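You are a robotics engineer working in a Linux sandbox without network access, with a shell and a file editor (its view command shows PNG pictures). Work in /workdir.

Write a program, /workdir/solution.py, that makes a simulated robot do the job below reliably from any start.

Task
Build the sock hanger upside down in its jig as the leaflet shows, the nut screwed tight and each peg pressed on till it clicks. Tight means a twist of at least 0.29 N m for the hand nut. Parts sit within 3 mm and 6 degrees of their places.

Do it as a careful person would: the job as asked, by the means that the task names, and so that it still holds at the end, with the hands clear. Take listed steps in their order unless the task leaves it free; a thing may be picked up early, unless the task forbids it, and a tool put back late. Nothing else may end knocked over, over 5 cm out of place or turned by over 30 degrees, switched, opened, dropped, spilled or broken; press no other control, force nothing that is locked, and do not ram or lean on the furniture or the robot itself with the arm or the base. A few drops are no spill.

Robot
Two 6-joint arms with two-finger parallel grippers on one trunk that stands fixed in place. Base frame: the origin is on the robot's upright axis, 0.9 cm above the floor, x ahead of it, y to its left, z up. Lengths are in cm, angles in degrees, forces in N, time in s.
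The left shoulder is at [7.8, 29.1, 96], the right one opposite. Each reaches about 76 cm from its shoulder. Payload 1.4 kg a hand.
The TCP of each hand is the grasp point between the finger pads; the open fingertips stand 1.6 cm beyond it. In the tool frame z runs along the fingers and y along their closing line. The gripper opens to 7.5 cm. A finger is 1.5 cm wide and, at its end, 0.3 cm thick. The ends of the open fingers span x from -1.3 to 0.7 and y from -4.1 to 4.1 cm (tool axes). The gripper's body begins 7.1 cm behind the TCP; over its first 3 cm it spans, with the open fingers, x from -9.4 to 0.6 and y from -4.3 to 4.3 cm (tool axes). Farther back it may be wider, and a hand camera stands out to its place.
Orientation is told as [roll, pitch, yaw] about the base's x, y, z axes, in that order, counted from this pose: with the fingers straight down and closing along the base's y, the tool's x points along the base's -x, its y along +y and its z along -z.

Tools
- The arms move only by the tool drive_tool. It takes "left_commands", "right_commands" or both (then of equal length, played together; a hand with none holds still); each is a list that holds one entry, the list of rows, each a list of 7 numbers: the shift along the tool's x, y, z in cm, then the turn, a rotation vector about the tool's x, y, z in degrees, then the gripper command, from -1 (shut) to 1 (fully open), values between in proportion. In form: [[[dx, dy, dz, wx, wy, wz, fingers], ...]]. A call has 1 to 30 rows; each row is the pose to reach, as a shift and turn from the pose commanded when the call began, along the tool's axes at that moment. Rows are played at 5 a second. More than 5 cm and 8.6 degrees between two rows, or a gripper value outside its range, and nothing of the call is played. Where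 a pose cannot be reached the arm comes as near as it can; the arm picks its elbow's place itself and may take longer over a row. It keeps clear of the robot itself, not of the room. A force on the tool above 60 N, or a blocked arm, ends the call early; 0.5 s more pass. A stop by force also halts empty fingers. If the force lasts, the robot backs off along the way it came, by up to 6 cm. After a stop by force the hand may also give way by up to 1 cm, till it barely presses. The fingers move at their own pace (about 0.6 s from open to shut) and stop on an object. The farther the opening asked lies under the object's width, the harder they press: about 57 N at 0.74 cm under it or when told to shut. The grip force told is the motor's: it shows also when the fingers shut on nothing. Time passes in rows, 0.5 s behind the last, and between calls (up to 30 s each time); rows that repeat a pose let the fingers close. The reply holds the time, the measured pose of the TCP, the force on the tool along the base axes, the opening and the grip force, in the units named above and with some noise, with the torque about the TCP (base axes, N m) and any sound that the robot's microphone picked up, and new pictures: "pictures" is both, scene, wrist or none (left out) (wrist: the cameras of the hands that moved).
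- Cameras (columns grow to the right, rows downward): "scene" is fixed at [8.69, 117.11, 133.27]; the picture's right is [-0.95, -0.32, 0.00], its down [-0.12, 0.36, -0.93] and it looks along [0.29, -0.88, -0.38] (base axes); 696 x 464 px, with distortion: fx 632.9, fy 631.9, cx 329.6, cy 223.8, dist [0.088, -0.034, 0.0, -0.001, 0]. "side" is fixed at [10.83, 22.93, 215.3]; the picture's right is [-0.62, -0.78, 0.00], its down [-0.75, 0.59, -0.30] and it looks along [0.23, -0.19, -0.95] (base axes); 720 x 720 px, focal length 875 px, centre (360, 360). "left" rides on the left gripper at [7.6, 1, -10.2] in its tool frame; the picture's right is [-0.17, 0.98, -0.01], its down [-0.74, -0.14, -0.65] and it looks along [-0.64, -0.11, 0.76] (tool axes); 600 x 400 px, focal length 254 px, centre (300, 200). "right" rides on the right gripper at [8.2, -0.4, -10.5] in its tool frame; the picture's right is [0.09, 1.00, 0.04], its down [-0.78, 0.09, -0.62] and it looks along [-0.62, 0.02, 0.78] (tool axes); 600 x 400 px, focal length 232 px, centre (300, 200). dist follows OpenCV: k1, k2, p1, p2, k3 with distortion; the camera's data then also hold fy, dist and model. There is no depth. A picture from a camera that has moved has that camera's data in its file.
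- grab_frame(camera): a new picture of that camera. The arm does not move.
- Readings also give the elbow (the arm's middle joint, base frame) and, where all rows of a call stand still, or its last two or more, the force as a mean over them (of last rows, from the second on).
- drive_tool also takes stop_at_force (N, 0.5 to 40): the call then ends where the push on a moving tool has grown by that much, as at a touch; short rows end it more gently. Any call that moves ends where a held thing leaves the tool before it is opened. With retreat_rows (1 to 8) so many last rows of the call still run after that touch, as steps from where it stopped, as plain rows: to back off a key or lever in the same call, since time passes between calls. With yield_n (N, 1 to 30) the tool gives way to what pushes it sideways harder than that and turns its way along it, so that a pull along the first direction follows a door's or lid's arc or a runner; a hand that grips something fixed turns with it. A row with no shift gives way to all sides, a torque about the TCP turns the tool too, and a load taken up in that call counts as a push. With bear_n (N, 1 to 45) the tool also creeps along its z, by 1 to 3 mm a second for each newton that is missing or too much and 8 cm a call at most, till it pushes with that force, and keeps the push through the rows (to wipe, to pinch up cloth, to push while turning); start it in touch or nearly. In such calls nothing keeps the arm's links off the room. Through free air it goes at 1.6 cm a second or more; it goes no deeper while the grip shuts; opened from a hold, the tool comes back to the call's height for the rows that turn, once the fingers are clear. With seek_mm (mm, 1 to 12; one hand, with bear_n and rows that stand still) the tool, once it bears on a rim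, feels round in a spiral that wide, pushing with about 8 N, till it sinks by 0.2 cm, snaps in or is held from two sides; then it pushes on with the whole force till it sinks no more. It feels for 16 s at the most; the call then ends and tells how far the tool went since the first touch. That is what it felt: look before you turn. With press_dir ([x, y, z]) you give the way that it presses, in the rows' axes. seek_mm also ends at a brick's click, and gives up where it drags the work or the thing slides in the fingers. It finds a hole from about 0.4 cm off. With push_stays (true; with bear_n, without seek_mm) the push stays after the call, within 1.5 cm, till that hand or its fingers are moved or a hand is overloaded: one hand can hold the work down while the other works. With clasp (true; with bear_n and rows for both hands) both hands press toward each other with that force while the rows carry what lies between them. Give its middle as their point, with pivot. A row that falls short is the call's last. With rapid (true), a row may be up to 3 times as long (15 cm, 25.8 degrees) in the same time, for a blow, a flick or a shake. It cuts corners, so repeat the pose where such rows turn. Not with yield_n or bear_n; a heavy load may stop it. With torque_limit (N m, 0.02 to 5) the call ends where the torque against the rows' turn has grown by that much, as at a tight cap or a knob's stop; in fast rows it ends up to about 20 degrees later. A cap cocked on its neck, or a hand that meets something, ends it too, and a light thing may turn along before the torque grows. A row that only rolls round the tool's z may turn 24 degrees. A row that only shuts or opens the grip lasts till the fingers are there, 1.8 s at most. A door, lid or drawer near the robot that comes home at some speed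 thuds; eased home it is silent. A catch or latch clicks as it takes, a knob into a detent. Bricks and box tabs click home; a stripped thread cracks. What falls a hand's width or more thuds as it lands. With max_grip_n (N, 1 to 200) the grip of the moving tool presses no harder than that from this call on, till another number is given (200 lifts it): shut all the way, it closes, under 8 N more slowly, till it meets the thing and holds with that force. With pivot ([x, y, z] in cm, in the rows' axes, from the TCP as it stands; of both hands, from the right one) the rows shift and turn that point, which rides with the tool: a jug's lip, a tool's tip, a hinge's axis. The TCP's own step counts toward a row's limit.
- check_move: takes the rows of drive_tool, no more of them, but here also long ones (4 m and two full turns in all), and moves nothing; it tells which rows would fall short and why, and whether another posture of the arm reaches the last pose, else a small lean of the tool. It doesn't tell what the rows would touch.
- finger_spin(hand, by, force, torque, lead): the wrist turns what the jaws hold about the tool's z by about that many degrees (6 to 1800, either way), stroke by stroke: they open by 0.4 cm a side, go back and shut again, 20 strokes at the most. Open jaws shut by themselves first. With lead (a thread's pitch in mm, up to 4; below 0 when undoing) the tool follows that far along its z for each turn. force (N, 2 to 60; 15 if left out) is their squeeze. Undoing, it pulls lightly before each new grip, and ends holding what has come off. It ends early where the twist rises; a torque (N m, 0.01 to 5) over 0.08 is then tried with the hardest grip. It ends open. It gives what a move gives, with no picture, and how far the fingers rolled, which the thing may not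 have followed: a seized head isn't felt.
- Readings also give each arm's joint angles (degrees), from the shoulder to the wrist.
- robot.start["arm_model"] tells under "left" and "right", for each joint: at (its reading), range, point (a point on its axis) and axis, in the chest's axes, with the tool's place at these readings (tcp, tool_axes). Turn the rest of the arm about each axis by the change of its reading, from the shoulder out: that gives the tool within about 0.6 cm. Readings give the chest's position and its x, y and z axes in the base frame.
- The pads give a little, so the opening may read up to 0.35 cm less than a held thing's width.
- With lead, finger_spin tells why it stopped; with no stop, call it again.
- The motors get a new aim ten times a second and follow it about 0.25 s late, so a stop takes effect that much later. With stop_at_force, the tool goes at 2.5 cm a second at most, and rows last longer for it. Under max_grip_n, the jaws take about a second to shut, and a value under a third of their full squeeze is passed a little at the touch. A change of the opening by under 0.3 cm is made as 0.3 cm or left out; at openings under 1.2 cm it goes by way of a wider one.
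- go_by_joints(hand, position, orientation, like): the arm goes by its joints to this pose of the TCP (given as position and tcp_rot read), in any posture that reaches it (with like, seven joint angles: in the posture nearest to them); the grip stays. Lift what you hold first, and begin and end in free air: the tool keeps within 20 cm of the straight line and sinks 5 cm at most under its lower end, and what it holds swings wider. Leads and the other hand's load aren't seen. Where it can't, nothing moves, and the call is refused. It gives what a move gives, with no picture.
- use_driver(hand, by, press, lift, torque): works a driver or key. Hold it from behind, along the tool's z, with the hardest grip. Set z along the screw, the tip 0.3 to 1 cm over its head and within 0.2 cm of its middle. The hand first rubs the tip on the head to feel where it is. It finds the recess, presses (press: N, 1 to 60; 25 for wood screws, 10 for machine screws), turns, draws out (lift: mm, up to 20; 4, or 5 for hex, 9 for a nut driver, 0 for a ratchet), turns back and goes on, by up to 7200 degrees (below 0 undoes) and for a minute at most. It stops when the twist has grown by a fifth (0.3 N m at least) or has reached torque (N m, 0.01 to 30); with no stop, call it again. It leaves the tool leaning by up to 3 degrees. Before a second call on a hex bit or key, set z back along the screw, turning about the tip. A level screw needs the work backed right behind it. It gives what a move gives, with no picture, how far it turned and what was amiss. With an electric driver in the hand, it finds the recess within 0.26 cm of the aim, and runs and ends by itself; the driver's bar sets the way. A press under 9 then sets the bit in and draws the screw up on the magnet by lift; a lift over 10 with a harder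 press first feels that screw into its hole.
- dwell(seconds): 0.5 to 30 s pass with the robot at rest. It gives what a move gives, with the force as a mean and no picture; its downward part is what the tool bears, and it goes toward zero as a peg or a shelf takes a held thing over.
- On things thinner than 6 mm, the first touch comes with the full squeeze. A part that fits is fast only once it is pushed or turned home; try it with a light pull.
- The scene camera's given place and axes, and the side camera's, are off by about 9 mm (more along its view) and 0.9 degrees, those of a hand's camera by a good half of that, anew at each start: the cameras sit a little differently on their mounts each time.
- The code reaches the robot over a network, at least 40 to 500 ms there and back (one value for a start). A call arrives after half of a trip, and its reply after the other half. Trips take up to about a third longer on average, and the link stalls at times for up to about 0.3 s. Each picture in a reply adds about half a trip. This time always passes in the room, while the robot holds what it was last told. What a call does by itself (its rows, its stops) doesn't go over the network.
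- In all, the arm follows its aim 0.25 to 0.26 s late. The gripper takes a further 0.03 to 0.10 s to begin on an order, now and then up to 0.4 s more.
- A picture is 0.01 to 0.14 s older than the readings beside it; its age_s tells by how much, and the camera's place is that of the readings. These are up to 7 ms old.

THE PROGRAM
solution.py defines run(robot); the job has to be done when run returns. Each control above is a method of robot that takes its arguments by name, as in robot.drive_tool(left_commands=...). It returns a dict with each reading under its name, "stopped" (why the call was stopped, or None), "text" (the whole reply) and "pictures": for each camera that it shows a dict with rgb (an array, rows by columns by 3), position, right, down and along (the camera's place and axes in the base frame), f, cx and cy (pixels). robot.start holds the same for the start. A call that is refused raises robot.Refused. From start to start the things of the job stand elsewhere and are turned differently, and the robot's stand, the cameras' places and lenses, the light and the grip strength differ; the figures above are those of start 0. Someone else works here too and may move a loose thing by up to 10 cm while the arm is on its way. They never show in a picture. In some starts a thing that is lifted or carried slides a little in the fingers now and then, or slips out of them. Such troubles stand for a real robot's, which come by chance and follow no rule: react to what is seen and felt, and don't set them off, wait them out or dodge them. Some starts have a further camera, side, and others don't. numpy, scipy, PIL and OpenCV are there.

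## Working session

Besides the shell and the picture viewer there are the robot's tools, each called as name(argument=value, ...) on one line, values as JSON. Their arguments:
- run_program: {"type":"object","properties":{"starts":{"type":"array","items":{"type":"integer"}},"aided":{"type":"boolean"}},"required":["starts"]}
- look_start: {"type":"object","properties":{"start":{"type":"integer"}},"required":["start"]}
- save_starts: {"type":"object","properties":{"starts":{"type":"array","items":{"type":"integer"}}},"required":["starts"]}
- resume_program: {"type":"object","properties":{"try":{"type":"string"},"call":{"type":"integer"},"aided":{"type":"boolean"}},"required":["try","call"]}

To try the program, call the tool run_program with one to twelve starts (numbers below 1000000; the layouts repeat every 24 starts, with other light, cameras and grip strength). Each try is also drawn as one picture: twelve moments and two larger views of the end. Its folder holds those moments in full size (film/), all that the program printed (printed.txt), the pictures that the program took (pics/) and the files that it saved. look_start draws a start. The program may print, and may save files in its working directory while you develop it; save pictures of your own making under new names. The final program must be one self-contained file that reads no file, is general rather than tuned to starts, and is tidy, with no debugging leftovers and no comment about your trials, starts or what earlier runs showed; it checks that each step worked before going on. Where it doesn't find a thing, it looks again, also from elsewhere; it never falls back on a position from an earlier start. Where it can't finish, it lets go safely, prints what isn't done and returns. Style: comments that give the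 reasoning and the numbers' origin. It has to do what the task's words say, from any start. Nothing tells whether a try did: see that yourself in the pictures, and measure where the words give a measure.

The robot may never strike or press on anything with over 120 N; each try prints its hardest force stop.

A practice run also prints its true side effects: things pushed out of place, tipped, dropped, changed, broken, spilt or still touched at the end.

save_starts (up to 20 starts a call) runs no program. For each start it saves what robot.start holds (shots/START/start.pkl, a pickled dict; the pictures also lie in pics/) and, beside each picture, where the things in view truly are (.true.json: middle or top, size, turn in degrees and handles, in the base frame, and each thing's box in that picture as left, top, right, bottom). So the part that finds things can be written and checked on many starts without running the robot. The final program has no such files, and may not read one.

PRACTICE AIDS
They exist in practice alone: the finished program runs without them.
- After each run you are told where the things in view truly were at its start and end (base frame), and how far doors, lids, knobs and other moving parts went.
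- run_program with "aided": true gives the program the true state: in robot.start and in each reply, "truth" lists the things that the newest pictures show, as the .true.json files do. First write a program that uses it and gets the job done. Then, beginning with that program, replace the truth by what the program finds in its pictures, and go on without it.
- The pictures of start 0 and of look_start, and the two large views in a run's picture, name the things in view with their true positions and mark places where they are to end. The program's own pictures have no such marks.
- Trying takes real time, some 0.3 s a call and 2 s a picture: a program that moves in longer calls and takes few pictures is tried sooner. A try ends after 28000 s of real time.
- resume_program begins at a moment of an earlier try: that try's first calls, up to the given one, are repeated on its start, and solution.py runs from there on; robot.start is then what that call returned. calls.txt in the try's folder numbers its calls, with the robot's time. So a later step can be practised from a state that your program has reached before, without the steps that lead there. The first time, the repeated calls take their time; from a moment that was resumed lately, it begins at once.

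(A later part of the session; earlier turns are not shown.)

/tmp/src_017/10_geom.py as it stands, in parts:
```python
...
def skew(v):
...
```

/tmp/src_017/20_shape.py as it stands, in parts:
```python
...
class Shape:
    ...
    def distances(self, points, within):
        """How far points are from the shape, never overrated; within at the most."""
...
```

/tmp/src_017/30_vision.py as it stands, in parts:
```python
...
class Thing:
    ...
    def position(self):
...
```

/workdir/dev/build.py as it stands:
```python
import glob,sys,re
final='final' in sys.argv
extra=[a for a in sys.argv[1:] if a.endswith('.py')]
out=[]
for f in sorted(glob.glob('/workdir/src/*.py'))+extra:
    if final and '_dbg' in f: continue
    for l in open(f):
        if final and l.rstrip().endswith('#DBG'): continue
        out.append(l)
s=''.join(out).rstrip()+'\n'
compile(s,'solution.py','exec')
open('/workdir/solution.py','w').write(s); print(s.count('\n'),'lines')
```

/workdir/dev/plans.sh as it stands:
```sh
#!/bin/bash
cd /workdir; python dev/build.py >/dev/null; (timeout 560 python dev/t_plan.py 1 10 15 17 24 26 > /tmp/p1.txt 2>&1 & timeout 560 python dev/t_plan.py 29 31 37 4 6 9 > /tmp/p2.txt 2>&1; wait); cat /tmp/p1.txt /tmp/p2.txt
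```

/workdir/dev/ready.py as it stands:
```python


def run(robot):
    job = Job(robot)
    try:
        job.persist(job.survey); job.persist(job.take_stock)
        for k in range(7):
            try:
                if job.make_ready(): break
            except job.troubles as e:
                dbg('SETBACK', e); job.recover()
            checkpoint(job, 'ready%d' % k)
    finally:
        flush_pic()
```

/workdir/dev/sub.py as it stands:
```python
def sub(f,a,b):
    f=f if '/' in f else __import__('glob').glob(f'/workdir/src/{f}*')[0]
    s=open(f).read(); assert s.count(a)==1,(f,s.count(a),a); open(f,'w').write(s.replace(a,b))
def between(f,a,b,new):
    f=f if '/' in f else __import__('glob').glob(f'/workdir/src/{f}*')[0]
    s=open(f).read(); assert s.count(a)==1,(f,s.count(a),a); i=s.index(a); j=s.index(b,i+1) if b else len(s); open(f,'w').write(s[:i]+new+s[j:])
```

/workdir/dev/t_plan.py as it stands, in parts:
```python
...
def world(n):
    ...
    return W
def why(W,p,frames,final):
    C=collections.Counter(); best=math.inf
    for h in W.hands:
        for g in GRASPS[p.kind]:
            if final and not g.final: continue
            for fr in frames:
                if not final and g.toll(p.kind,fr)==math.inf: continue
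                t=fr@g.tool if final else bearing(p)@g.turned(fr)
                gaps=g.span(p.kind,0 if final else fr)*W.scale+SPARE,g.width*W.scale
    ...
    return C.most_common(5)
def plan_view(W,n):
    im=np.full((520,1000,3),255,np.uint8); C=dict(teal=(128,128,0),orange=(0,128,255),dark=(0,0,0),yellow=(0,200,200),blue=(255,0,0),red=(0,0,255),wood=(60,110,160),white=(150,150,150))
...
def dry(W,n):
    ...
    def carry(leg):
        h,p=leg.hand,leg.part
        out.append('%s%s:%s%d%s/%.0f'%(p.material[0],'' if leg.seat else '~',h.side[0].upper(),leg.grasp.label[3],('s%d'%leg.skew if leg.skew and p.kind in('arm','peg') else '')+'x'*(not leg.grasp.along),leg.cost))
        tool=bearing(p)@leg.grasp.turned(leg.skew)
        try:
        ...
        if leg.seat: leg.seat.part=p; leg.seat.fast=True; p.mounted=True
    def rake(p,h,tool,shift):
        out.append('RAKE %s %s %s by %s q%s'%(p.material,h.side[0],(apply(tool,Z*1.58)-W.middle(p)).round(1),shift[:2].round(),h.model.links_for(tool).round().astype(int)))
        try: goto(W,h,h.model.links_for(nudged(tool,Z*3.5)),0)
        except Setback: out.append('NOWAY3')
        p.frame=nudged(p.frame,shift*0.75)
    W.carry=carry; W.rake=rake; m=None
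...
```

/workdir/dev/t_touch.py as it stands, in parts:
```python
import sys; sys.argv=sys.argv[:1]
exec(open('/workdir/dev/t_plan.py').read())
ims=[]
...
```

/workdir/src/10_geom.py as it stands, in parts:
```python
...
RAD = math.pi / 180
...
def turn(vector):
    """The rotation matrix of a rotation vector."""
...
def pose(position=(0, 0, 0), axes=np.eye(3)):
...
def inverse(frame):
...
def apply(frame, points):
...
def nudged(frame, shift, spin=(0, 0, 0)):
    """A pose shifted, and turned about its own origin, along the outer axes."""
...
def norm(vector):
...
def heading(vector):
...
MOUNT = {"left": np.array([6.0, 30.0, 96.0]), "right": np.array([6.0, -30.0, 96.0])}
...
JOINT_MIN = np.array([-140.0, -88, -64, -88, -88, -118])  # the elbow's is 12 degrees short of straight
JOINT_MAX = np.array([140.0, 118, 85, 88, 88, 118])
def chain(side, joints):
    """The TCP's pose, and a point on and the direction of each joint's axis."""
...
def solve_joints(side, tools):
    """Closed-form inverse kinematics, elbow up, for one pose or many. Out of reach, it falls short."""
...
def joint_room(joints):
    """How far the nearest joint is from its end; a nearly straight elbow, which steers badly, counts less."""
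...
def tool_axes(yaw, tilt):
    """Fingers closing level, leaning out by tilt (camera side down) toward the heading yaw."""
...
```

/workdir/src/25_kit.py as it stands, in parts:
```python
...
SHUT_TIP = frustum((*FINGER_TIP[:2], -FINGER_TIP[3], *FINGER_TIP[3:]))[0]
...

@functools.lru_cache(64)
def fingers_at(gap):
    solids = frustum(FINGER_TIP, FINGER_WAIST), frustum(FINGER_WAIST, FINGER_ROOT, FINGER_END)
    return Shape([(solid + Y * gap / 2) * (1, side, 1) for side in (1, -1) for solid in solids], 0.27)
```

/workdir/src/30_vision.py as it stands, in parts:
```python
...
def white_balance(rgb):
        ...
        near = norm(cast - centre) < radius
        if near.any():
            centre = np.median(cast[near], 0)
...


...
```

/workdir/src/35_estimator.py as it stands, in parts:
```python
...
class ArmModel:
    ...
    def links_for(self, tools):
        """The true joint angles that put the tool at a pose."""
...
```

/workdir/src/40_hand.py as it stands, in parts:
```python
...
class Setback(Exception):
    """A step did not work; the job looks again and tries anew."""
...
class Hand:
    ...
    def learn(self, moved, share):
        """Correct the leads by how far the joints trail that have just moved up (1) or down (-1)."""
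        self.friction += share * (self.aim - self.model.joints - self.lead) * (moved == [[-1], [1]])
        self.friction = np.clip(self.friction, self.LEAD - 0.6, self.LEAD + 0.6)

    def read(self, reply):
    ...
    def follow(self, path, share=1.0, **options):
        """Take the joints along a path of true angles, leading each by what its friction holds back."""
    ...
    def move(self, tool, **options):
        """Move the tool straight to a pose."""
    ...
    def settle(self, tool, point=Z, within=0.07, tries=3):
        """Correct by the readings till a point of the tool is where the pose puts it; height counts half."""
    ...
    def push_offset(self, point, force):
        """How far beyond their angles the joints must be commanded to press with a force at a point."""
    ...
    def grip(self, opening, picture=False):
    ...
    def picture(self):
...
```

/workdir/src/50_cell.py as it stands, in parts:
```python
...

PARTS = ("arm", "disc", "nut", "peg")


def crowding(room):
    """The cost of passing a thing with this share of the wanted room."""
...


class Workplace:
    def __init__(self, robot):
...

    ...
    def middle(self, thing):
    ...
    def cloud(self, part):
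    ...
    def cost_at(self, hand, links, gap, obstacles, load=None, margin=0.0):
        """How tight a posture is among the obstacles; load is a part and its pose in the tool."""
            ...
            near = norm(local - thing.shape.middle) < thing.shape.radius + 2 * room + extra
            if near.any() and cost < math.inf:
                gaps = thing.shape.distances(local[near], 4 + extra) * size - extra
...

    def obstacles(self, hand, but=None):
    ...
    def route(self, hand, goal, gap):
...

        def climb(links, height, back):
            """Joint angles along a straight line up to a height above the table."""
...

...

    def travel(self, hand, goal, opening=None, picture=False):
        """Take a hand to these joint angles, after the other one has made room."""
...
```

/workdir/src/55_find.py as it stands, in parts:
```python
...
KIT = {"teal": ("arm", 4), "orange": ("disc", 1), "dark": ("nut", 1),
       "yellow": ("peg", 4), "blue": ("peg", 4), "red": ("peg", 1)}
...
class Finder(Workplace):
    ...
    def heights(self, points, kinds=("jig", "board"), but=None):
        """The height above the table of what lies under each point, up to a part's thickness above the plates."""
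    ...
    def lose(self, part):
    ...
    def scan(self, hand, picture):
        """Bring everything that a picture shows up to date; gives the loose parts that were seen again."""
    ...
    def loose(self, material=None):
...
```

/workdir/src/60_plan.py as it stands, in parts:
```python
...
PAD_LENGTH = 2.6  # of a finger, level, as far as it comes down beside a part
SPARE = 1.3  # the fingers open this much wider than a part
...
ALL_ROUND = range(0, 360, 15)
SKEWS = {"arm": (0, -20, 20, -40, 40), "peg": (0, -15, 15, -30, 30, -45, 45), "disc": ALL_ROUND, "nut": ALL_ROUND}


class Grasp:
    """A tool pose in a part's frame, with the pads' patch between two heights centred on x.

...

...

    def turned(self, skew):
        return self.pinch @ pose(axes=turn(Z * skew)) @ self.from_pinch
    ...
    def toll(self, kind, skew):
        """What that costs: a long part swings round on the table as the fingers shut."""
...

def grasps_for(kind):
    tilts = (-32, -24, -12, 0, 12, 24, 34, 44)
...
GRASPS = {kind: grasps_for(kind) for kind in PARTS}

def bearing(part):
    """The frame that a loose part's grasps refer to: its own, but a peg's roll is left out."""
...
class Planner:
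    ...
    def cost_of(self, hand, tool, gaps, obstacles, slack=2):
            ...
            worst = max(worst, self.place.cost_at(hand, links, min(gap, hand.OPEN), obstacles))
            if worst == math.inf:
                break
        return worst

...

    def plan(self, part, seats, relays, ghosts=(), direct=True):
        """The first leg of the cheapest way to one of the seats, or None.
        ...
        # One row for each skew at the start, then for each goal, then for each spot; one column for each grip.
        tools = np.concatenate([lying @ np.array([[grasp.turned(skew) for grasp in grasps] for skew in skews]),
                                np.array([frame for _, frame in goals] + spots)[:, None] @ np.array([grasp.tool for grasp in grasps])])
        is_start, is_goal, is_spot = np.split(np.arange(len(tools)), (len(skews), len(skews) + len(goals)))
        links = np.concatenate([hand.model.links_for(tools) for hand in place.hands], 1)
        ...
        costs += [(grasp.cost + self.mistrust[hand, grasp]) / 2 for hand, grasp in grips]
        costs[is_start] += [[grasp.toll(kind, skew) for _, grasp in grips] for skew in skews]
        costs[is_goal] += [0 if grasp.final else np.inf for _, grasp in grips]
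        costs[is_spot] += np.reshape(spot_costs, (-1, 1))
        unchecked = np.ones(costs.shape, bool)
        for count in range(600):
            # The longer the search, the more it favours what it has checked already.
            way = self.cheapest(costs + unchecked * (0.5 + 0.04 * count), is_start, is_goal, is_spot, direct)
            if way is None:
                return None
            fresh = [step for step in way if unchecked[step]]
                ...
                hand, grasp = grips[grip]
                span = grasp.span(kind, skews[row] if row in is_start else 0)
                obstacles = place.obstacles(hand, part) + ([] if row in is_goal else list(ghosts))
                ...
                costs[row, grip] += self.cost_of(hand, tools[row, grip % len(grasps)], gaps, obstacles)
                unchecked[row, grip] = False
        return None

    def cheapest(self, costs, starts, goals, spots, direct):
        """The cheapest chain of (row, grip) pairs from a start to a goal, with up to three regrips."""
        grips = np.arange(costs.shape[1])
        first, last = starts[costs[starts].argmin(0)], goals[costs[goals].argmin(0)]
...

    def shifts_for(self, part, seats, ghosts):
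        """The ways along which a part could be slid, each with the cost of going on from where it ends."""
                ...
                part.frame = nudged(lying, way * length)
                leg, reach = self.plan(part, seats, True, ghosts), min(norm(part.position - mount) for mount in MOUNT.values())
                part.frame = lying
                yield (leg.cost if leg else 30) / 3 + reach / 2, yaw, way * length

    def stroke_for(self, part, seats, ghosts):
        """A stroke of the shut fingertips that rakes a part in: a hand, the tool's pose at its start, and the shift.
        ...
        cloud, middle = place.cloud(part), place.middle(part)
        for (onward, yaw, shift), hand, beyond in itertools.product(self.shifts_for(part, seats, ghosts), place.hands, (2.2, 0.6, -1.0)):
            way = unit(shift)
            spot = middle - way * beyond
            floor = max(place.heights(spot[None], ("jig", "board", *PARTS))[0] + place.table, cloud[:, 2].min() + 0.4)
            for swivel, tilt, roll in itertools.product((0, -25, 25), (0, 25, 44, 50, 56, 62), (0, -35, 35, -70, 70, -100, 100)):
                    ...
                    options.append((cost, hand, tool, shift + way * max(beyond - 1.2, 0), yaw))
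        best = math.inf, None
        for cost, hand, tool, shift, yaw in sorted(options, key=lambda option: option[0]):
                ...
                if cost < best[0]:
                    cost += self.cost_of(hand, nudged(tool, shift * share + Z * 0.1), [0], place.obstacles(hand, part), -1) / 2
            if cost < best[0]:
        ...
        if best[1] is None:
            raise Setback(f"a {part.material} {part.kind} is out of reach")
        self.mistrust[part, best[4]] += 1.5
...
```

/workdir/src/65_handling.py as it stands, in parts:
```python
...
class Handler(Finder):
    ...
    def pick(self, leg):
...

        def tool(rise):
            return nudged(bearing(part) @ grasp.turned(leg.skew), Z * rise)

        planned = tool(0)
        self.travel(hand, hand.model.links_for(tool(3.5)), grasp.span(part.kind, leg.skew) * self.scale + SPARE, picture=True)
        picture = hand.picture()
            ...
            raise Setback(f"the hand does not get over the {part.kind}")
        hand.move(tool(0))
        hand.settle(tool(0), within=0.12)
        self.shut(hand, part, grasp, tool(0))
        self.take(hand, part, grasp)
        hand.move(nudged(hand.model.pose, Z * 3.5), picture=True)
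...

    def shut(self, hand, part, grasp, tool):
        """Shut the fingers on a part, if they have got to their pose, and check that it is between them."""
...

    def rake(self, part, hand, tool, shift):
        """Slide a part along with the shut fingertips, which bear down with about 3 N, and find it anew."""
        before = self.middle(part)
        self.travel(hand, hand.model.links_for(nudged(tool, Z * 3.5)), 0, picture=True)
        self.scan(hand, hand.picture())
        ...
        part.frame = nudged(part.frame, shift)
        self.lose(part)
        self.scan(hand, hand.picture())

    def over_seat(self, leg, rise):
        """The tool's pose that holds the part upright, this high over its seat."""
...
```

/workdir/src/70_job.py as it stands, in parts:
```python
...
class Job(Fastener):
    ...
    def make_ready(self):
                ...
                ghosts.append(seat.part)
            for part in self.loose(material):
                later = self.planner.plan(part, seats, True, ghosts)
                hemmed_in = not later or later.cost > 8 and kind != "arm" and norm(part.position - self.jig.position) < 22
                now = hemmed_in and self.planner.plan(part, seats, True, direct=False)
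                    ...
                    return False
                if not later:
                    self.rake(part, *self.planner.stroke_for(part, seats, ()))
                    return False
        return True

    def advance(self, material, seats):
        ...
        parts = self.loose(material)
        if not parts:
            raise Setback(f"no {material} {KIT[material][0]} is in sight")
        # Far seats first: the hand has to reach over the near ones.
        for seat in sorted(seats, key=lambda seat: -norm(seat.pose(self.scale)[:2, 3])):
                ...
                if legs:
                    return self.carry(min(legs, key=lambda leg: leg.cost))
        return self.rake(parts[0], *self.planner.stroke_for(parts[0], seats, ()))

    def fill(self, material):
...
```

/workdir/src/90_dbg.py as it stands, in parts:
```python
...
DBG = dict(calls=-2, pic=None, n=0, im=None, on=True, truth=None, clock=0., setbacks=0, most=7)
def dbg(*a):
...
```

View /workdir/pics/m.png

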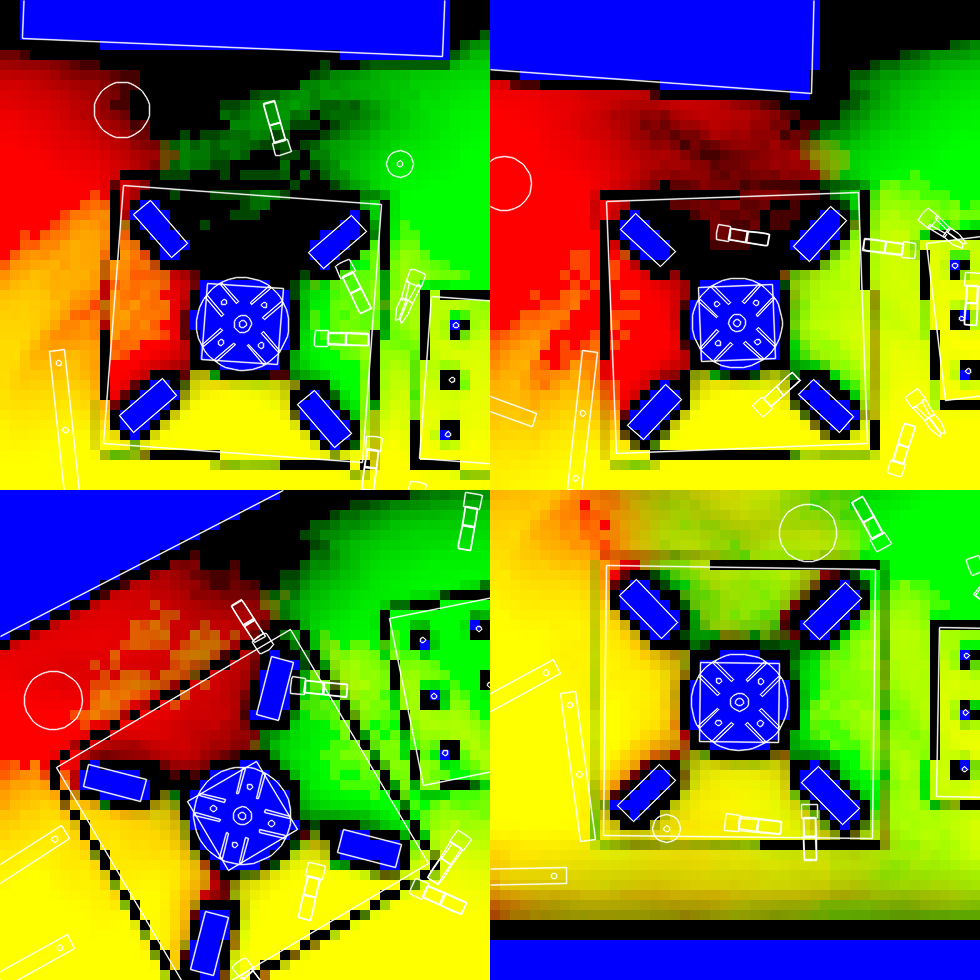

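```bash
cd /workdir && cat > /tmp/e.py <<'EOF'
exec(open('/workdir/dev/sub.py').read())
between('60','SKEWS = {','class Grasp:','''# How the fingers may come down askew on a part: turned about the upright, and leaning sideways.
SKEWS = {kind: list(itertools.product(yaws, leans)) for kind, yaws, leans in (
    ("arm", range(-40, 41, 20), [0]), ("peg", range(-50, 51, 10), range(-30, 31, 15)), ("disc", ALL_ROUND, [0]), ("nut", ALL_ROUND, [0]))}


''')
between('60','    def turned(','def grasps_for','''    def askew(self, kind, yaw, lean):
        """For fingers that come down askew: the tool's pose, the part's width between them, and the added cost.

        A long part swings round as they shut. Of leaning fingers, the lower one is to stand on the floor.
        """
        span, cost = self.width, 0.0
        if kind in ("arm", "peg") and (yaw or lean):
            span = (span + PAD_LENGTH * math.sin(abs(yaw) * RAD)) / math.cos(yaw * RAD)
            cost = (abs(yaw) / 12)**1.6 * (1 + (kind == "arm")) + abs(lean) / 4 if self.along else math.inf
        lift = max((span + SPARE + 0.6) / 2 * math.sin(abs(lean) * RAD) - 0.35, 0)
        return self.pinch @ pose(Z * lift, turn(Z * yaw) @ turn(X * lean)) @ self.from_pinch, span, cost


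''')
sub('60','''def bearing(part):''','''@functools.lru_cache
def approaches(kind):
    """The tool poses, widths and costs of Grasp.askew, as tables by skew and grasp."""
    table = [[grasp.askew(kind, *skew) for grasp in GRASPS[kind]] for skew in SKEWS[kind]]
    return [np.array([[entry[k] for entry in row] for row in table]) for k in range(3)]


def bearing(part):''')
sub('60','''        tools = np.concatenate([lying @ np.array([[grasp.turned(skew) for grasp in grasps] for skew in skews]),
                                np.array([frame for _, frame in goals] + spots)[:, None] @ np.array([grasp.tool for grasp in grasps])])
''','''        starts, spans, tolls = approaches(kind)
        ends = np.array([frame for _, frame in goals] + spots)[:, None] @ np.array([grasp.tool for grasp in grasps])
        tools = np.concatenate([lying @ starts, ends])
''')
sub('60','costs[is_start] += [[grasp.toll(kind, skew) for _, grasp in grips] for skew in skews]','costs[is_start] += np.tile(tolls, 2)')
sub('60','span = grasp.span(kind, skews[row] if row in is_start else 0)','span = spans[row, grip % len(grasps)] if row in is_start else grasp.width')
sub('60','''                unchecked[row, grip] = False
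''','''                unchecked[row, grip] = False
                if costs[row, grip] == math.inf:
                    break
            else:
                haste += 0.05
''')
sub('60','''        unchecked = np.ones(costs.shape, bool)
        for count in range(600):''','''        unchecked, haste = np.ones(costs.shape, bool), 0.5
        for _ in range(2500):''')
sub('60','unchecked * (0.5 + 0.04 * count)','unchecked * haste')
sub('60','''                yield (leg.cost if leg else 30) / 3 + reach / 2, yaw, way * length''','''                endwise = np.ptp(cloud @ way) / (2 * part.shape.radius)  # pushed so, a long part slips aside
                yield (leg.cost if leg else 45) / 3 + reach / 2 + 4 * endwise, yaw, way * length''')
sub('60','(2.2, 0.6, -1.0)','(4.2, 2.4, 0.5, -1.0)')
between('60','            floor = max(place.heights(spot','        best = math.inf, None','''            on_back = place.heights(spot[None], PARTS)[0] > 0
            floor = max(place.heights(spot[None], ("jig", "board", *PARTS))[0] + place.table, middle[2] - 0.3)
            for swivel, tilt, roll in itertools.product(range(-45, 46, 15), (0, 20, 35, 44, 50, 56, 62), range(-100, 101, 25)):
                axes = tool_axes(heading(spot - MOUNT[hand.side]) + swivel, tilt) @ turn(Z * roll)
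                tool = pose((*spot[:2], floor) - min(SHUT_TIP @ axes.T, key=lambda corner: corner[2]), axes)
                room = joint_room(hand.model.links_for(np.array([tool, nudged(tool, shift)]))).min()
                if room > 0:
                    cost = onward + self.mistrust[part, yaw] + 5 * on_back + abs(beyond - 0.5) / 2 + tilt / 40 + 8 / np.clip(room, 2, 25)
                    options.append((cost, hand, tool, shift + way * 1.5 * (not on_back), yaw))
''')
sub('60','place.obstacles(hand, part), -1) / 2','place.obstacles(hand, part), 0) / 2')
sub('65','''        def tool(rise):
            return nudged(bearing(part) @ grasp.turned(leg.skew), Z * rise)
''','''        approach, span, _ = grasp.askew(part.kind, *leg.skew)

        def tool(rise):
            return nudged(bearing(part) @ approach, Z * rise)
''')
sub('65','grasp.span(part.kind, leg.skew) * self.scale','span * self.scale')
f='/workdir/dev/t_plan.py'
between(f,'def why(','def plan_view','')
sub(f,"('s%d'%leg.skew if leg.skew and","('s%d,%d'%leg.skew if any(leg.skew) and")
sub(f,"leg.grasp.turned(leg.skew)","leg.grasp.askew(p.kind,*leg.skew)[0]")
sub('70','''                if not later:
                    self.rake(part, *self.planner.stroke_for(part, seats, ()))
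                    return False
''','''                if not later and not self.planner.plan(part, seats, False) and self.rake(part, seats):
                    return False
''')
sub('70','''        return self.rake(parts[0], *self.planner.stroke_for(parts[0], seats, ()))
''','''        if not any(self.rake(part, seats) for part in parts):
            raise Setback(f"no {material} {KIT[material][0]} is in sight and in reach")
''')
sub('70','''        if not parts:
            raise Setback(f"no {material} {KIT[material][0]} is in sight")
''','')
sub('70','''                    return self.carry(min(legs, key=lambda leg: leg.cost))
''','''                    self.carry(min(legs, key=lambda leg: leg.cost))
                    return
''')
sub('60','''            raise Setback(f"a {part.material} {part.kind} is out of reach")''','''            return None''')
sub('60','def shifts_for(self, part, seats, ghosts):','def shifts_for(self, part, seats):')
sub('60','self.plan(part, seats, True, ghosts), min(','self.plan(part, seats, True), min(')
sub('60','def stroke_for(self, part, seats, ghosts):','def stroke_for(self, part, seats):')
sub('60','self.shifts_for(part, seats, ghosts)','self.shifts_for(part, seats)')
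sub('65','''    def rake(self, part, hand, tool, shift):
        """Slide a part along with the shut fingertips, which bear down with about 3 N, and find it anew."""
        before = self.middle(part)
''','''    def rake(self, part, seats):
        """Slide a part along with the shut fingertips, and find it anew; tells whether there was a way to."""
        stroke, before = self.planner.stroke_for(part, seats), self.middle(part)
        if stroke is None:
            return False
        hand, tool, shift = stroke
''')
sub('65','''        self.lose(part)
        self.scan(hand, hand.picture())
''','''        self.lose(part)
        self.scan(hand, hand.picture())
        return True
''')
sub(f,'''    def rake(p,h,tool,shift):
''','''    def rake(p,seats):
        st=W.planner.stroke_for(p,seats)
        if not st: out.append('NORAKE %s%s'%(p.material,W.middle(p)[:2].round())); return False
        h,tool,shift=st
''')
sub(f,"p.frame=nudged(p.frame,shift*0.75)","p.frame=nudged(p.frame,shift*0.7); return True")
EOF
python /tmp/e.py; time dev/plans.sh
```

```text
1 [50. -9.] 6s NORAKE teal[64. 21.] | t~:L20x/19 t:R44/2 t~:L12/12 t:R34/2 t~:L34/13 t:R34/3 t:L44/3 o:L44/1 d:R24/1 [r12 231] y:R44/1 y:R-12/4 y:R34/1 y:R34s10,0/4 b:R-12/1 b:R-24/2 b:R44/1 b:R-12s20,0/4 r:R-24s-30,0/6
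10 [51.  6.] 17s y~:L44s50,-30/34 b~:R44/13 | t:L44/2 t:L34/2 t:L34/2 t:L0/2 o:L44/2 d:R44/1 [l34 161] y:L-12/1 y:R34/2 y:R44/3 y~:L48/10 NOWAY2 y:L-12/1 b:L44s10,0/3 b:R-24/2 b:R34/6 b~:R44s20,0/14 b:L-12/1 r:R0/2
15 [ 46. -36.] 15s RAKE teal r [-0.5 -0.9  0. ] by [-7. -4.] q[ 20  76 -37   3 -10  84] | t:R12/1 t~:R34/11 t:R-12/2 t~:R44x/15 t:R34/2 t~:R44x/15 t:R44/2 o:R44/3 d:R12/1 [r0 238] y:R-24/1 y:R-12/1 y~:R34/10 y:R-24/1 y:R12/3 b:R-32/2 b:R-12/1 b:R-12s-10,0/4 b~:R12/10 b:R34/2 r~:R-32/13 r:R-12/3
17 [43. -3.] 12s | t:L24/1 t:L0/1 t:L12/2 t:L12/2 o:L24/2 d:R34/3 [r0 238] y:R-12/1 y:R44/2 y:R-24/3 y:L-12s-20,15/10 b:R-12/1 b:L34s-20,0/6 b~:R34/8 b:L-12/1 b~:R-24/10 b:R-12/1 r:R0/5
24 [51.  7.] 52s RAKE yellow l [ 0.3 -1.5 -0.1] by [-0. -4.] q[-19  66 -38  48 -14  69] y~:L24s-10,0/21 b~:L34s50,15/31 | t:L34/1 t:L34/2 t:L0/2 t:L24/2 o:L24/2 d:L34/1 [l12 196] y:R-24s-10,0/3 y:L44/2 y:R44/2 y:L12s30,0/9 NOWAY2 b:R-24s40,0/10 b:L34s-10,0/4 b:R44s-10,0/3 b~:R48s10,15/20 b:L-24/1 r:R-24/2
26 [41.  3.] 25s b~:L34s-10,0/14 b~:R24/11 | t:L24/4 t:L0/1 t:L12/2 t~:R44/15 t:L12/2 o:L12/2 d:L44/3 [l12 231] y:R34/1 y~:L34/9 y:L-12/1 y:R12s-20,0/8 y:R-12s10,15/11 b:L44/2 b:R-12/7 b~:R48/10 b:L-24/1 b~:R24/10 b:L-32/2 r:L-24s20,0/5
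29 [39. -7.] 18s y~:L44x/17 b~:R24/10 | t:L34/1 t:L24/2 t:L24s20,0/8 t~:L-32s-20,0/15 t:L12/2 o:R24/4 d:R44/2 [r0 238] y:R-12/1 y:L44/1 y:R12s-30,0/8 y~:R-24/9 y:L44/1 b:L-24/2 b:R12s-10,0/4 b:R24s-10,0/3 b~:R24/7 b:L-32/1 r:R-12s-20,0/4
31 [52. -1.] 15s RAKE orange l [-1.2  0.1  0.8] by [-6.  3.] q[ -7  79 -41   3 -45 107] RAKE orange l [ 2.5 -3.4  0. ] by [-4.  7.] q[ -8  80 -45   1 -19 -61] y~:R48s40,-30/34 | t:R44/2 t:L44/2 t:L24/2 t~:L0/12 t:R24/2 o:L44/2 d:R44/2 [r42 133] y:L-12/1 y:R34/1 y:R44/2 y~:R44/10 y:L-12/1 b:R-12/4 b:R12/4 b:L44/3 b:R34s10,0/3 r:L34s-10,0/4
37 [47.  1.] 15s RAKE red l [-0.3 -1.1  1.1] by [4. 6.] q[-24  70 -30   6  -3 -98] | t:L34/1 t:L0/1 t:L-24/3 t:R-32/3 NOWAY2 o:L34/2 d:R34/1 [l24 161] y:R-12/1 y:L-12s20,0/4 y:R44/2 y~:R-12/10 y:L-12/1 b:R-24s10,0/2 b:L44/1 b:R-32/3 b~:R44s-10,-30/24 b:L-24/1 r~:L48s-20,-30/21 r:L-12/1
4 [40.  1.] 13s y~:R12/15 | t:L0/1 t:L24/1 t:L12/2 t:L24/2 o:L34/2 d:R0/1 [l0 238] y:R-24/1 y:R44/1 y:R-24/2 y:R12s-10,0/8 b:R-12/3 b:R44/2 b:R-12/2 b:R-24/4 r:L44s-10,0/5
6 [51. -2.] 21s y~:R44/12 r~:R-12s0,30/28 | t~:L20x/17 t:R44/3 t:L44/2 t:L24/2 t~:L24/15 t:R34/3 o:L44/3 d:R34/1 [r34 147] y:R-24/2 y:R0/7 y~:R44/10 y:L-12/1 y~:L44x/12 y:L-12/1 b:L-12/2 b:R44/2 b:R44/6 b~:R34/11 b:L-12/1 r:L0/2
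9 [49. 12.] 9s b~:L34s10,0/15 | t:L12/1 t:L24/1 t:L12/2 t:L12/1 o:L34/2 d:R34/3 [l12 231] y:R-24/2 y:R-12/1 y~:R34/11 y:L-24/1 y~:R44x/19 y:R44/2 b:L-12/1 b:R-12/1 b:L34/2 b~:R48s-20,0/14 b:L-12/1 r:R-12s30,0/7
real	2m7.956s
user	3m38.480s
sys	0m0.755s
```

```bash
cd /workdir && cat > /tmp/e.py <<'EOF'
exec(open('/workdir/dev/sub.py').read())
sub('60','''            floor = max(place.heights(spot[None], ("jig"''','''            if beyond < 0 and not on_back:
                continue
            floor = max(place.heights(spot[None], ("jig"''')
EOF
python /tmp/e.py; python dev/build.py; cat > /tmp/t.py <<'EOF'
import sys; sys.argv=sys.argv[:1]
exec(open('/workdir/dev/t_plan.py').read())
STOP=1
for n in (37,10):
    W=world(n)
    try: dry(W,n)
    except ValueError as e:
        h,leg=e.args; g=h.model.links_for(nudged(leg.end,Z*3.3)); load=(h.held,h.held.frame); obs=W.obstacles(h)
        for nm,l in (('start',h.model.links),('goal',g)):
            t=chain(h.side,l)[0]; print(n,nm,t[:3,3],l)
            for dz in (0,2,4,6,9,12,15,18):
                q0=solve_joints(h.side,nudged(t,Z*dz)); q=np.clip(q0,JOINT_MIN+3,JOINT_MAX-3)
                print('   ',dz,q0.round(),[[(o.kind,round(c,1)) for o in obs if (c:=W.cost_at(h,q,1.5,[o],load,m))>0.3] for m in (0,2)])
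EOF
python /tmp/t.py | cut -c1-200
```

```text
2428 lines
37 start [21.9  21.1  79.21] [ 59.34  62.19 -24.78  44.81  31.67 103.25]
    0 [ 59.  62. -25.  45.  32. 103.] [[('shelf', inf)], [('jig', 1.2), ('shelf', inf)]]
    2 [ 59.  60. -25.  48.  32. 103.] [[('shelf', inf)], [('jig', 1.2), ('shelf', inf)]]
    4 [ 59.  58. -27.  51.  32. 103.] [[('shelf', inf)], [('shelf', inf)]]
    6 [ 59.  57. -28.  54.  32. 103.] [[('shelf', inf)], [('shelf', inf)]]
    9 [ 59.  55. -32.  59.  32. 103.] [[('shelf', inf)], [('shelf', inf)]]
    12 [ 59.  54. -37.  65.  32. 103.] [[('shelf', inf)], [('shelf', inf)]]
    15 [ 59.  54. -44.  72.  32. 103.] [[], [('shelf', 3.6)]]
    18 [ 59.  56. -54.  81.  32. 103.] [[], []]
37 goal [37.06  4.44 86.86] [  63.26   37.81    1.59   42.58  -31.13 -104.59]
    0 [  63.   38.    2.   43.  -31. -105.] [[], [('hub', inf), ('arm', 4.8), ('arm', 4.8)]]
    2 [  63.   36.   -0.   46.  -31. -105.] [[], [('hub', inf)]]
    4 [  63.   34.   -3.   50.  -31. -105.] [[], []]
    6 [  63.   33.   -5.   54.  -31. -105.] [[], []]
    9 [  63.   32.  -10.   60.  -31. -105.] [[], []]
    12 [  63.   31.  -16.   67.  -31. -105.] [[], []]
    15 [  63.   32.  -23.   74.  -31. -105.] [[], []]
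    18 [  63.   33.  -33.   82.  -31. -105.] [[], []]
10 start [43.69  2.16 80.48] [-33.88  30.65  30.42 -17.25  -9.77   9.5 ]
    0 [-34.  31.  30. -17. -10.   9.] [[], [('jig', inf), ('hub', inf), ('arm', inf), ('arm', inf), ('peg', inf)]]
    2 [-34.  27.  29. -13. -10.   9.] [[('arm', inf)], [('jig', inf), ('hub', inf), ('arm', 0.4), ('arm', inf), ('peg', inf)]]
    4 [-34.  24.  28.  -9. -10.   9.] [[('arm', inf)], [('jig', inf), ('hub', inf), ('arm', 0.4), ('arm', inf), ('peg', inf)]]
    6 [-34.  22.  27.  -5. -10.   9.] [[], [('arm', inf)]]
    9 [-34.  18.  24.   2. -10.   9.] [[], []]
    12 [-34.  16.  20.   9. -10.   9.] [[], []]
    15 [-34.  14.  15.  15. -10.   9.] [[], []]
    18 [-34.  12.  10.  22. -10.   9.] [[], []]
10 goal [39.84 28.03 79.32] [  5.1   14.8   58.08 -22.4  -23.96  26.41]
    0 [  5.  15.  58. -22. -24.  26.] [[], []]
    2 [  5.  10.  57. -16. -24.  26.] [[], []]
    4 [  5.   5.  55. -10. -24.  26.] [[], []]
    6 [  5.   1.  53.  -4. -24.  26.] [[], []]
    9 [  5.  -4.  50.   4. -24.  26.] [[], []]
    12 [  5.  -7.  45.  13. -24.  26.] [[], []]
    15 [  5. -10.  40.  20. -24.  26.] [[], []]
    18 [  5. -11.  34.  28. -24.  26.] [[], []]
```

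```bash
cd /workdir && cat > /tmp/e.py <<'EOF'
exec(open('/workdir/dev/sub.py').read())
between('50','def crowding(room):','class Workplace','''CLASH = 100.0  # costs from here on mean too little room


def crowding(room):
    """The cost of passing a thing with this share of the wanted room."""
    return CLASH * (1.4 - room) if room < 0.4 else max(0.0, 1 / room**2 - 0.25)


''')
sub('50','''PARTS = ("arm", "disc", "nut", "peg")


''','''PARTS = ("arm", "disc", "nut", "peg")
''')
sub('50','if near.any() and cost < math.inf:','if near.any():')
between('50','        def climb(','    def travel(','''        def climb(links, height, drift):
            """Joint angles along a straight line up to a height above the table."""
            tool = chain(hand.side, links)[0]
            shift = turn(Z * links[0]) @ (*drift, max(0, self.table + height - tool[2, 3]))
            shares = np.linspace(0, 1, math.ceil(norm(shift) / 3.5) + 1)[1:]
            return [links] + [np.clip(solve_joints(hand.side, nudged(tool, shift * share)), *inside) for share in shares]

        ends = max(cost(start), cost(goal))
        least, path = 1.3 * CLASH, None
        for drift, height in itertools.product(((0, 0), (-5, 0), (5, 0), (0, 5), (0, -5)), (0, 9, 13, 16, 19, 23, 27)):
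            up, down = climb(start, height, drift), climb(goal, height, drift)[::-1]
            count = int((np.abs(down[0] - up[-1]) / (2, 2, 3, 4, 5, 8)).max()) + 2
            # At speed the hand strays from its path by up to 2 cm.
            checks = itertools.chain((cost(links, 2.0 if count > 4 else 0.7) for links in np.linspace(up[-1], down[0], count)),
                                     (cost(links) - ends for way in (up, down[::-1]) for a, b in zip(way, way[1:])
                                      for links in np.linspace(a, b, 4)[1:]))
            worst = 0.0
            for value in checks:
                worst = max(worst, value)
                if worst >= least:
                    break
            else:
                least, path = worst, up[1:] + down
                if worst < 0.01:
                    break
        if path is None:
            raise Setback(f"no clear way for the {hand.side} arm")
        return path

''')
sub('60','''            if worst == math.inf:
                break
        return worst''','''            if worst >= CLASH:
                return math.inf
        return worst''')
sub('60','''        costs[is_start] += np.tile(tolls, 2)
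''','''        costs[is_start] += np.tile(tolls, 2) + 10 * self.roofed(part, ghosts)
''')
sub('60','''    def plan(self''','''    def roofed(self, part, ghosts):
        """Whether a part would catch on the hanger if it were lifted straight up."""
        place = self.place
        above = place.cloud(part) * (1, 1, 0) + Z * place.hub.position[2]
        return any(thing.shape.distances(apply(inverse(thing.pose), above) / place.scale, 1).min() < 0.3
                   for thing in (*place.things, *ghosts) if thing.mounted)

    def plan(self''')
# the scoop
sub('65','''        hand.move(tool(0))
        hand.settle(tool(0), within=0.12)
        self.shut(hand, part, grasp, tool(0))
''','''        if leg.skew[1] or hand.model.links[2] < -42 and part.kind != "arm":
            self.scoop(hand, part, grasp, tool(0))
        else:
            hand.move(tool(0))
            hand.settle(tool(0), within=0.12)
            self.shut(hand, part, grasp, tool(0))
''')
sub('65','''    def shut(self''','''    def scoop(self, hand, part, grasp, tool):
        """Shut the fingers with their tips bearing lightly on the floor: for a leaning grip, or a stretched, unsteady arm."""
        hand.follow([hand.model.links_for(tool), hand.model.links_for(nudged(tool, -Z * 0.6)) + hand.push_offset(tool[:3, 3], -Z * 2)])
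        dbg("    scoop err", hand.model.pose[:3, 3] - tool[:3, 3])  #DBG
        for opening in np.arange(hand.gap - 1, grasp.width, -1.2):
            hand.grip(opening)
        dbg("    scoop err", hand.model.pose[:3, 3] - tool[:3, 3])  #DBG
        self.shut(hand, part, grasp, hand.model.pose)

    def shut(self''')
sub('40','''        self.friction += share * (self.aim - self.model.joints - self.lead) * (moved == [[-1], [1]])''',
'''        self.friction += share * np.clip(self.aim - self.model.joints - self.lead, -0.7, 0.7) * (moved == [[-1], [1]])''')
EOF
python /tmp/e.py; time dev/plans.sh | grep -o "^[0-9]* \|NOWAY.\|FAIL.*\|RAKE [a-z]*\|s[-0-9]*,-*[13][05]/[0-9]*" | tr '\n' ' '; python dev/build.py dev/ready.py
```

```text
1  RAKE teal 10  s50,-30/35 15  RAKE teal RAKE teal 17  s-20,15/10 24  RAKE yellow s50,15/31 s10,15/20 26  s10,15/11 29  31  RAKE orange RAKE orange s40,-30/34 37  RAKE red s-10,-30/24 s-20,-30/21 4  6  s0,30/28 9  2463 lines
real	2m43.054s
user	4m26.343s
sys	0m0.719s
```

```bash
cd /workdir && cat > /tmp/e.py <<'EOF'
exec(open('/workdir/dev/sub.py').read())
sub('70','''            for part in self.loose(material):
                later =''','''            for part in self.loose(material) if kind != "arm" else ():
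                later =''')
sub('70','later.cost > 8 and kind != "arm" and','later.cost > 8 and')
EOF
python /tmp/e.py; python dev/build.py dev/ready.py
```

```text
2463 lines
```

run_program(starts=[31,10,24,37], aided=true)

```text
start 31: the program ran to its end; ended at 230 s after 74 calls; force stops 0; side effects: none; picture: runs/023_start31/film.png
truly, at the start (base frame, cm): hanger arm middle [41.2, 17.8, 75.8], turned 7.0 degrees; hanger arm middle [56.3, 32.5, 75.8], turned -56.0 degrees; hanger arm middle [49.1, 36.4, 75.8], turned -81.0 degrees; hanger arm middle [41.6, 35.2, 75.8], turned 65.0 degrees; clamp disc middle [73.5, 11.3, 75.2], turned 11.0 degrees; swivel peg middle [59.3, -31.5, 75.5], turned 28.0 degrees; swivel peg middle [37.7, -13.2, 75.5], turned 173.0 degrees; swivel peg middle [33.1, -28.5, 75.5], turned 137.0 degrees; swivel peg middle [50.2, -10.0, 76.5], turned -88.0 degrees; swivel peg middle [71.7, -4.1, 75.5], turned 16.0 degrees; swivel peg middle [54.5, -16.6, 75.5], turned 69.0 degrees; swivel peg middle [55.4, -11.1, 76.5], turned -153.0 degrees; swivel peg middle [54.1, -38.8, 75.5], turned 125.0 degrees; hand nut middle [67.6, -15.7, 76.1], turned 68.0 degrees; swivel peg middle [33.3, -17.4, 75.5], turned 171.0 degrees; pin board middle [45.8, -26.7, 75.6], turned -93.0 degrees
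truly, at the end (base frame, cm): hanger arm middle [41.2, 17.8, 75.8], turned 7.0 degrees; hanger arm middle [56.3, 32.5, 75.8], turned -56.0 degrees; hanger arm middle [49.1, 36.4, 75.8], turned -81.0 degrees; hanger arm middle [41.6, 35.2, 75.8], turned 65.0 degrees; clamp disc middle [64.0, 18.2, 75.2], turned 15.0 degrees; swivel peg middle [59.3, -31.5, 75.5], turned 28.0 degrees; swivel peg middle [37.7, -13.2, 75.5], turned 173.0 degrees; swivel peg middle [33.1, -28.5, 75.5], turned 137.0 degrees; swivel peg middle [50.2, -10.0, 76.5], turned -88.0 degrees; swivel peg middle [67.1, 0.8, 75.5], turned -57.0 degrees; swivel peg middle [54.5, -16.6, 75.5], turned 69.0 degrees; swivel peg middle [55.4, -11.1, 76.5], turned -153.0 degrees; swivel peg middle [54.1, -38.8, 75.5], turned 125.0 degrees; hand nut middle [67.6, -15.7, 76.1], turned 68.0 degrees; swivel peg middle [33.3, -17.4, 75.5], turned 171.0 degrees; hanger hub middle [51.4, 0.0, 80.8], turned -93.0 degrees

start 10: the program ran to its end; ended at 319 s after 93 calls; force stops 0; side effects: none; picture: runs/023_start10/film.png
truly, at the start (base frame, cm): hanger arm middle [44.3, 32.3, 75.6], turned 70.0 degrees; hanger arm middle [51.9, 39.2, 75.6], turned -46.0 degrees; hanger arm middle [33.4, 34.8, 75.6], turned 90.0 degrees; hanger arm middle [41.8, 21.1, 75.6], turned 173.0 degrees; clamp disc middle [65.4, 28.6, 75.0], turned -70.0 degrees; swivel peg middle [59.9, 5.2, 76.2], turned -99.0 degrees; swivel peg middle [64.4, -30.4, 75.3], turned -77.0 degrees; swivel peg middle [42.4, -13.2, 75.3], turned -144.0 degrees; swivel peg middle [38.7, -10.8, 75.3], turned -18.0 degrees; swivel peg middle [53.8, -17.9, 76.1], turned 177.0 degrees; swivel peg middle [60.6, -15.0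, 75.8], turned 5.0 degrees; swivel peg middle [44.4, 1.7, 76.2], turned -45.0 degrees; swivel peg middle [59.0, -9.6, 75.3], turned 83.0 degrees; hand nut middle [46.9, -34.8, 75.8], turned -169.0 degrees; swivel peg middle [45.6, -22.0, 76.1], turned 106.0 degrees; hanger hub middle [51.5, 5.6, 80.3], turned -88.0 degrees
truly, at the end (base frame, cm): hanger arm middle [44.3, 32.3, 75.6], turned 70.0 degrees; hanger arm middle [51.9, 39.2, 75.6], turned -46.0 degrees; hanger arm middle [33.4, 34.8, 75.6], turned 90.0 degrees; hanger arm middle [41.8, 21.1, 75.6], turned 173.0 degrees; clamp disc middle [65.4, 28.6, 75.0], turned -70.0 degrees; swivel peg middle [56.8, 7.8, 76.2], turned -72.0 degrees; swivel peg middle [64.4, -30.4, 75.3], turned -77.0 degrees; swivel peg middle [42.4, -13.2, 75.3], turned -144.0 degrees; swivel peg middle [38.7, -10.8, 75.3], turned -18.0 degrees; swivel peg middle [53.8, -17.9, 76.1], turned 177.0 degrees; swivel peg middle [60.6, -15.0, 75.8], turned 5.0 degrees; swivel peg middle [41.0, 39.7, 75.3], turned 30.0 degrees; swivel peg middle [36.5, -3.8, 75.3], turned 90.0 degrees; hand nut middle [46.9, -34.8, 75.8], turned -169.0 degrees; swivel peg middle [45.6, -22.0, 76.1], turned 106.0 degrees; hanger hub middle [51.4, 5.5, 80.3], turned -88.0 degrees

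start 24: the program ran to its end; ended at 492 s after 124 calls; force stops 0; side effects: none; picture: runs/023_start24/film.png
truly, at the start (base frame, cm): hanger arm middle [39.3, 27.4, 74.2], turned -47.0 degrees; hanger arm middle [51.4, 42.1, 74.2], turned -179.0 degrees; hanger arm middle [33.2, 12.1, 74.2], turned -73.0 degrees; hanger arm middle [55.2, 35.7, 74.2], turned 12.0 degrees; clamp disc middle [51.4, 25.2, 73.5], turned 0.0 degrees; swivel peg middle [40.6, -18.8, 73.9], turned 146.0 degrees; swivel peg middle [57.9, -9.8, 73.9], turned -135.0 degrees; swivel peg middle [40.0, -7.2, 74.7], turned -171.0 degrees; swivel peg middle [60.0, 6.3, 74.8], turned 89.0 degrees; swivel peg middle [59.2, 12.0, 74.8], turned -152.0 degrees; swivel peg middle [48.1, -3.0, 74.8], turned 61.0 degrees; swivel peg middle [50.0, -38.0, 73.9], turned -145.0 degrees; swivel peg middle [65.9, -28.0, 73.9], turned -114.0 degrees; hand nut middle [36.3, -21.0, 74.4], turned -131.0 degrees; swivel peg middle [39.2, -11.7, 73.9], turned -96.0 degrees; hanger hub middle [51.3, 6.6, 79.1], turned -82.0 degrees
truly, at the end (base frame, cm): hanger arm middle [39.3, 27.4, 74.2], turned -47.0 degrees; hanger arm middle [51.4, 42.1, 74.2], turned -179.0 degrees; hanger arm middle [33.2, 12.1, 74.2], turned -73.0 degrees; hanger arm middle [55.2, 35.7, 74.2], turned 12.0 degrees; clamp disc middle [51.4, 25.2, 73.5], turned 0.0 degrees; swivel peg middle [40.6, -18.8, 73.9], turned 146.0 degrees; swivel peg middle [57.9, -9.8, 73.9], turned -135.0 degrees; swivel peg middle [44.4, 35.6, 73.9], turned -91.0 degrees; swivel peg middle [60.0, 6.0, 74.8], turned 93.0 degrees; swivel peg middle [59.0, 11.5, 74.8], turned 74.0 degrees; swivel peg middle [36.3, -3.6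, 73.9], turned 90.0 degrees; swivel peg middle [50.0, -38.0, 73.9], turned -145.0 degrees; swivel peg middle [65.9, -28.0, 73.9], turned -114.0 degrees; hand nut middle [36.3, -21.0, 74.4], turned -131.0 degrees; swivel peg middle [39.2, -11.7, 73.9], turned -96.0 degrees; hanger hub middle [51.3, 6.6, 79.1], turned -82.0 degrees

start 37: the program ran to its end; ended at 127 s after 40 calls; force stops 0; side effects: none; picture: runs/023_start37/film.png
truly, at the start (base frame, cm): hanger arm middle [41.4, 24.6, 75.5], turned -57.0 degrees; hanger arm middle [22.7, 19.9, 75.5], turned -42.0 degrees; hanger arm middle [31.1, 24.3, 75.5], turned -61.0 degrees; hanger arm middle [50.4, 34.0, 75.5], turned 91.0 degrees; clamp disc middle [58.4, 19.7, 74.9], turned -55.0 degrees; swivel peg middle [30.1, 0.0, 75.7], turned -143.0 degrees; swivel peg middle [76.3, -21.4, 75.2], turned 170.0 degrees; swivel peg middle [42.9, -19.1, 75.2], turned 146.0 degrees; swivel peg middle [39.6, -5.7, 76.2], turned 167.0 degrees; swivel peg middle [44.9, -27.2, 75.2], turned 54.0 degrees; swivel peg middle [59.5, -6.5, 76.2], turned -67.0 degrees; swivel peg middle [48.8, -35.2, 75.2], turned 132.0 degrees; swivel peg middle [39.1, -18.2, 75.2], turned -114.0 degrees; hand nut middle [62.9, -35.8, 75.8], turned -84.0 degrees; swivel peg middle [65.8, 0.3, 75.2], turned 33.0 degrees; hanger hub middle [47.0, 1.1, 80.6], turned -59.0 degrees
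truly, at the end (base frame, cm): hanger arm middle [41.4, 24.6, 75.5], turned -57.0 degrees; hanger arm middle [22.7, 19.9, 75.5], turned -42.0 degrees; hanger arm middle [31.1, 24.3, 75.5], turned -61.0 degrees; hanger arm middle [50.4, 34.0, 75.5], turned 91.0 degrees; clamp disc middle [58.4, 19.7, 74.9], turned -55.0 degrees; swivel peg middle [30.1, 0.0, 75.7], turned -143.0 degrees; swivel peg middle [76.3, -21.4, 75.2], turned 170.0 degrees; swivel peg middle [42.9, -19.1, 75.2], turned 146.0 degrees; swivel peg middle [39.6, -5.7, 76.2], turned 167.0 degrees; swivel peg middle [44.9, -27.2, 75.2], turned 54.0 degrees; swivel peg middle [59.5, -6.5, 76.2], turned -67.0 degrees; swivel peg middle [48.8, -35.2, 75.2], turned 132.0 degrees; swivel peg middle [39.1, -18.2, 75.2], turned -114.0 degrees; hand nut middle [62.9, -35.8, 75.8], turned -84.0 degrees; swivel peg middle [45.5, 31.0, 75.2], turned 30.0 degrees; hanger hub middle [47.0, 1.1, 80.6], turned -59.0 degrees
```

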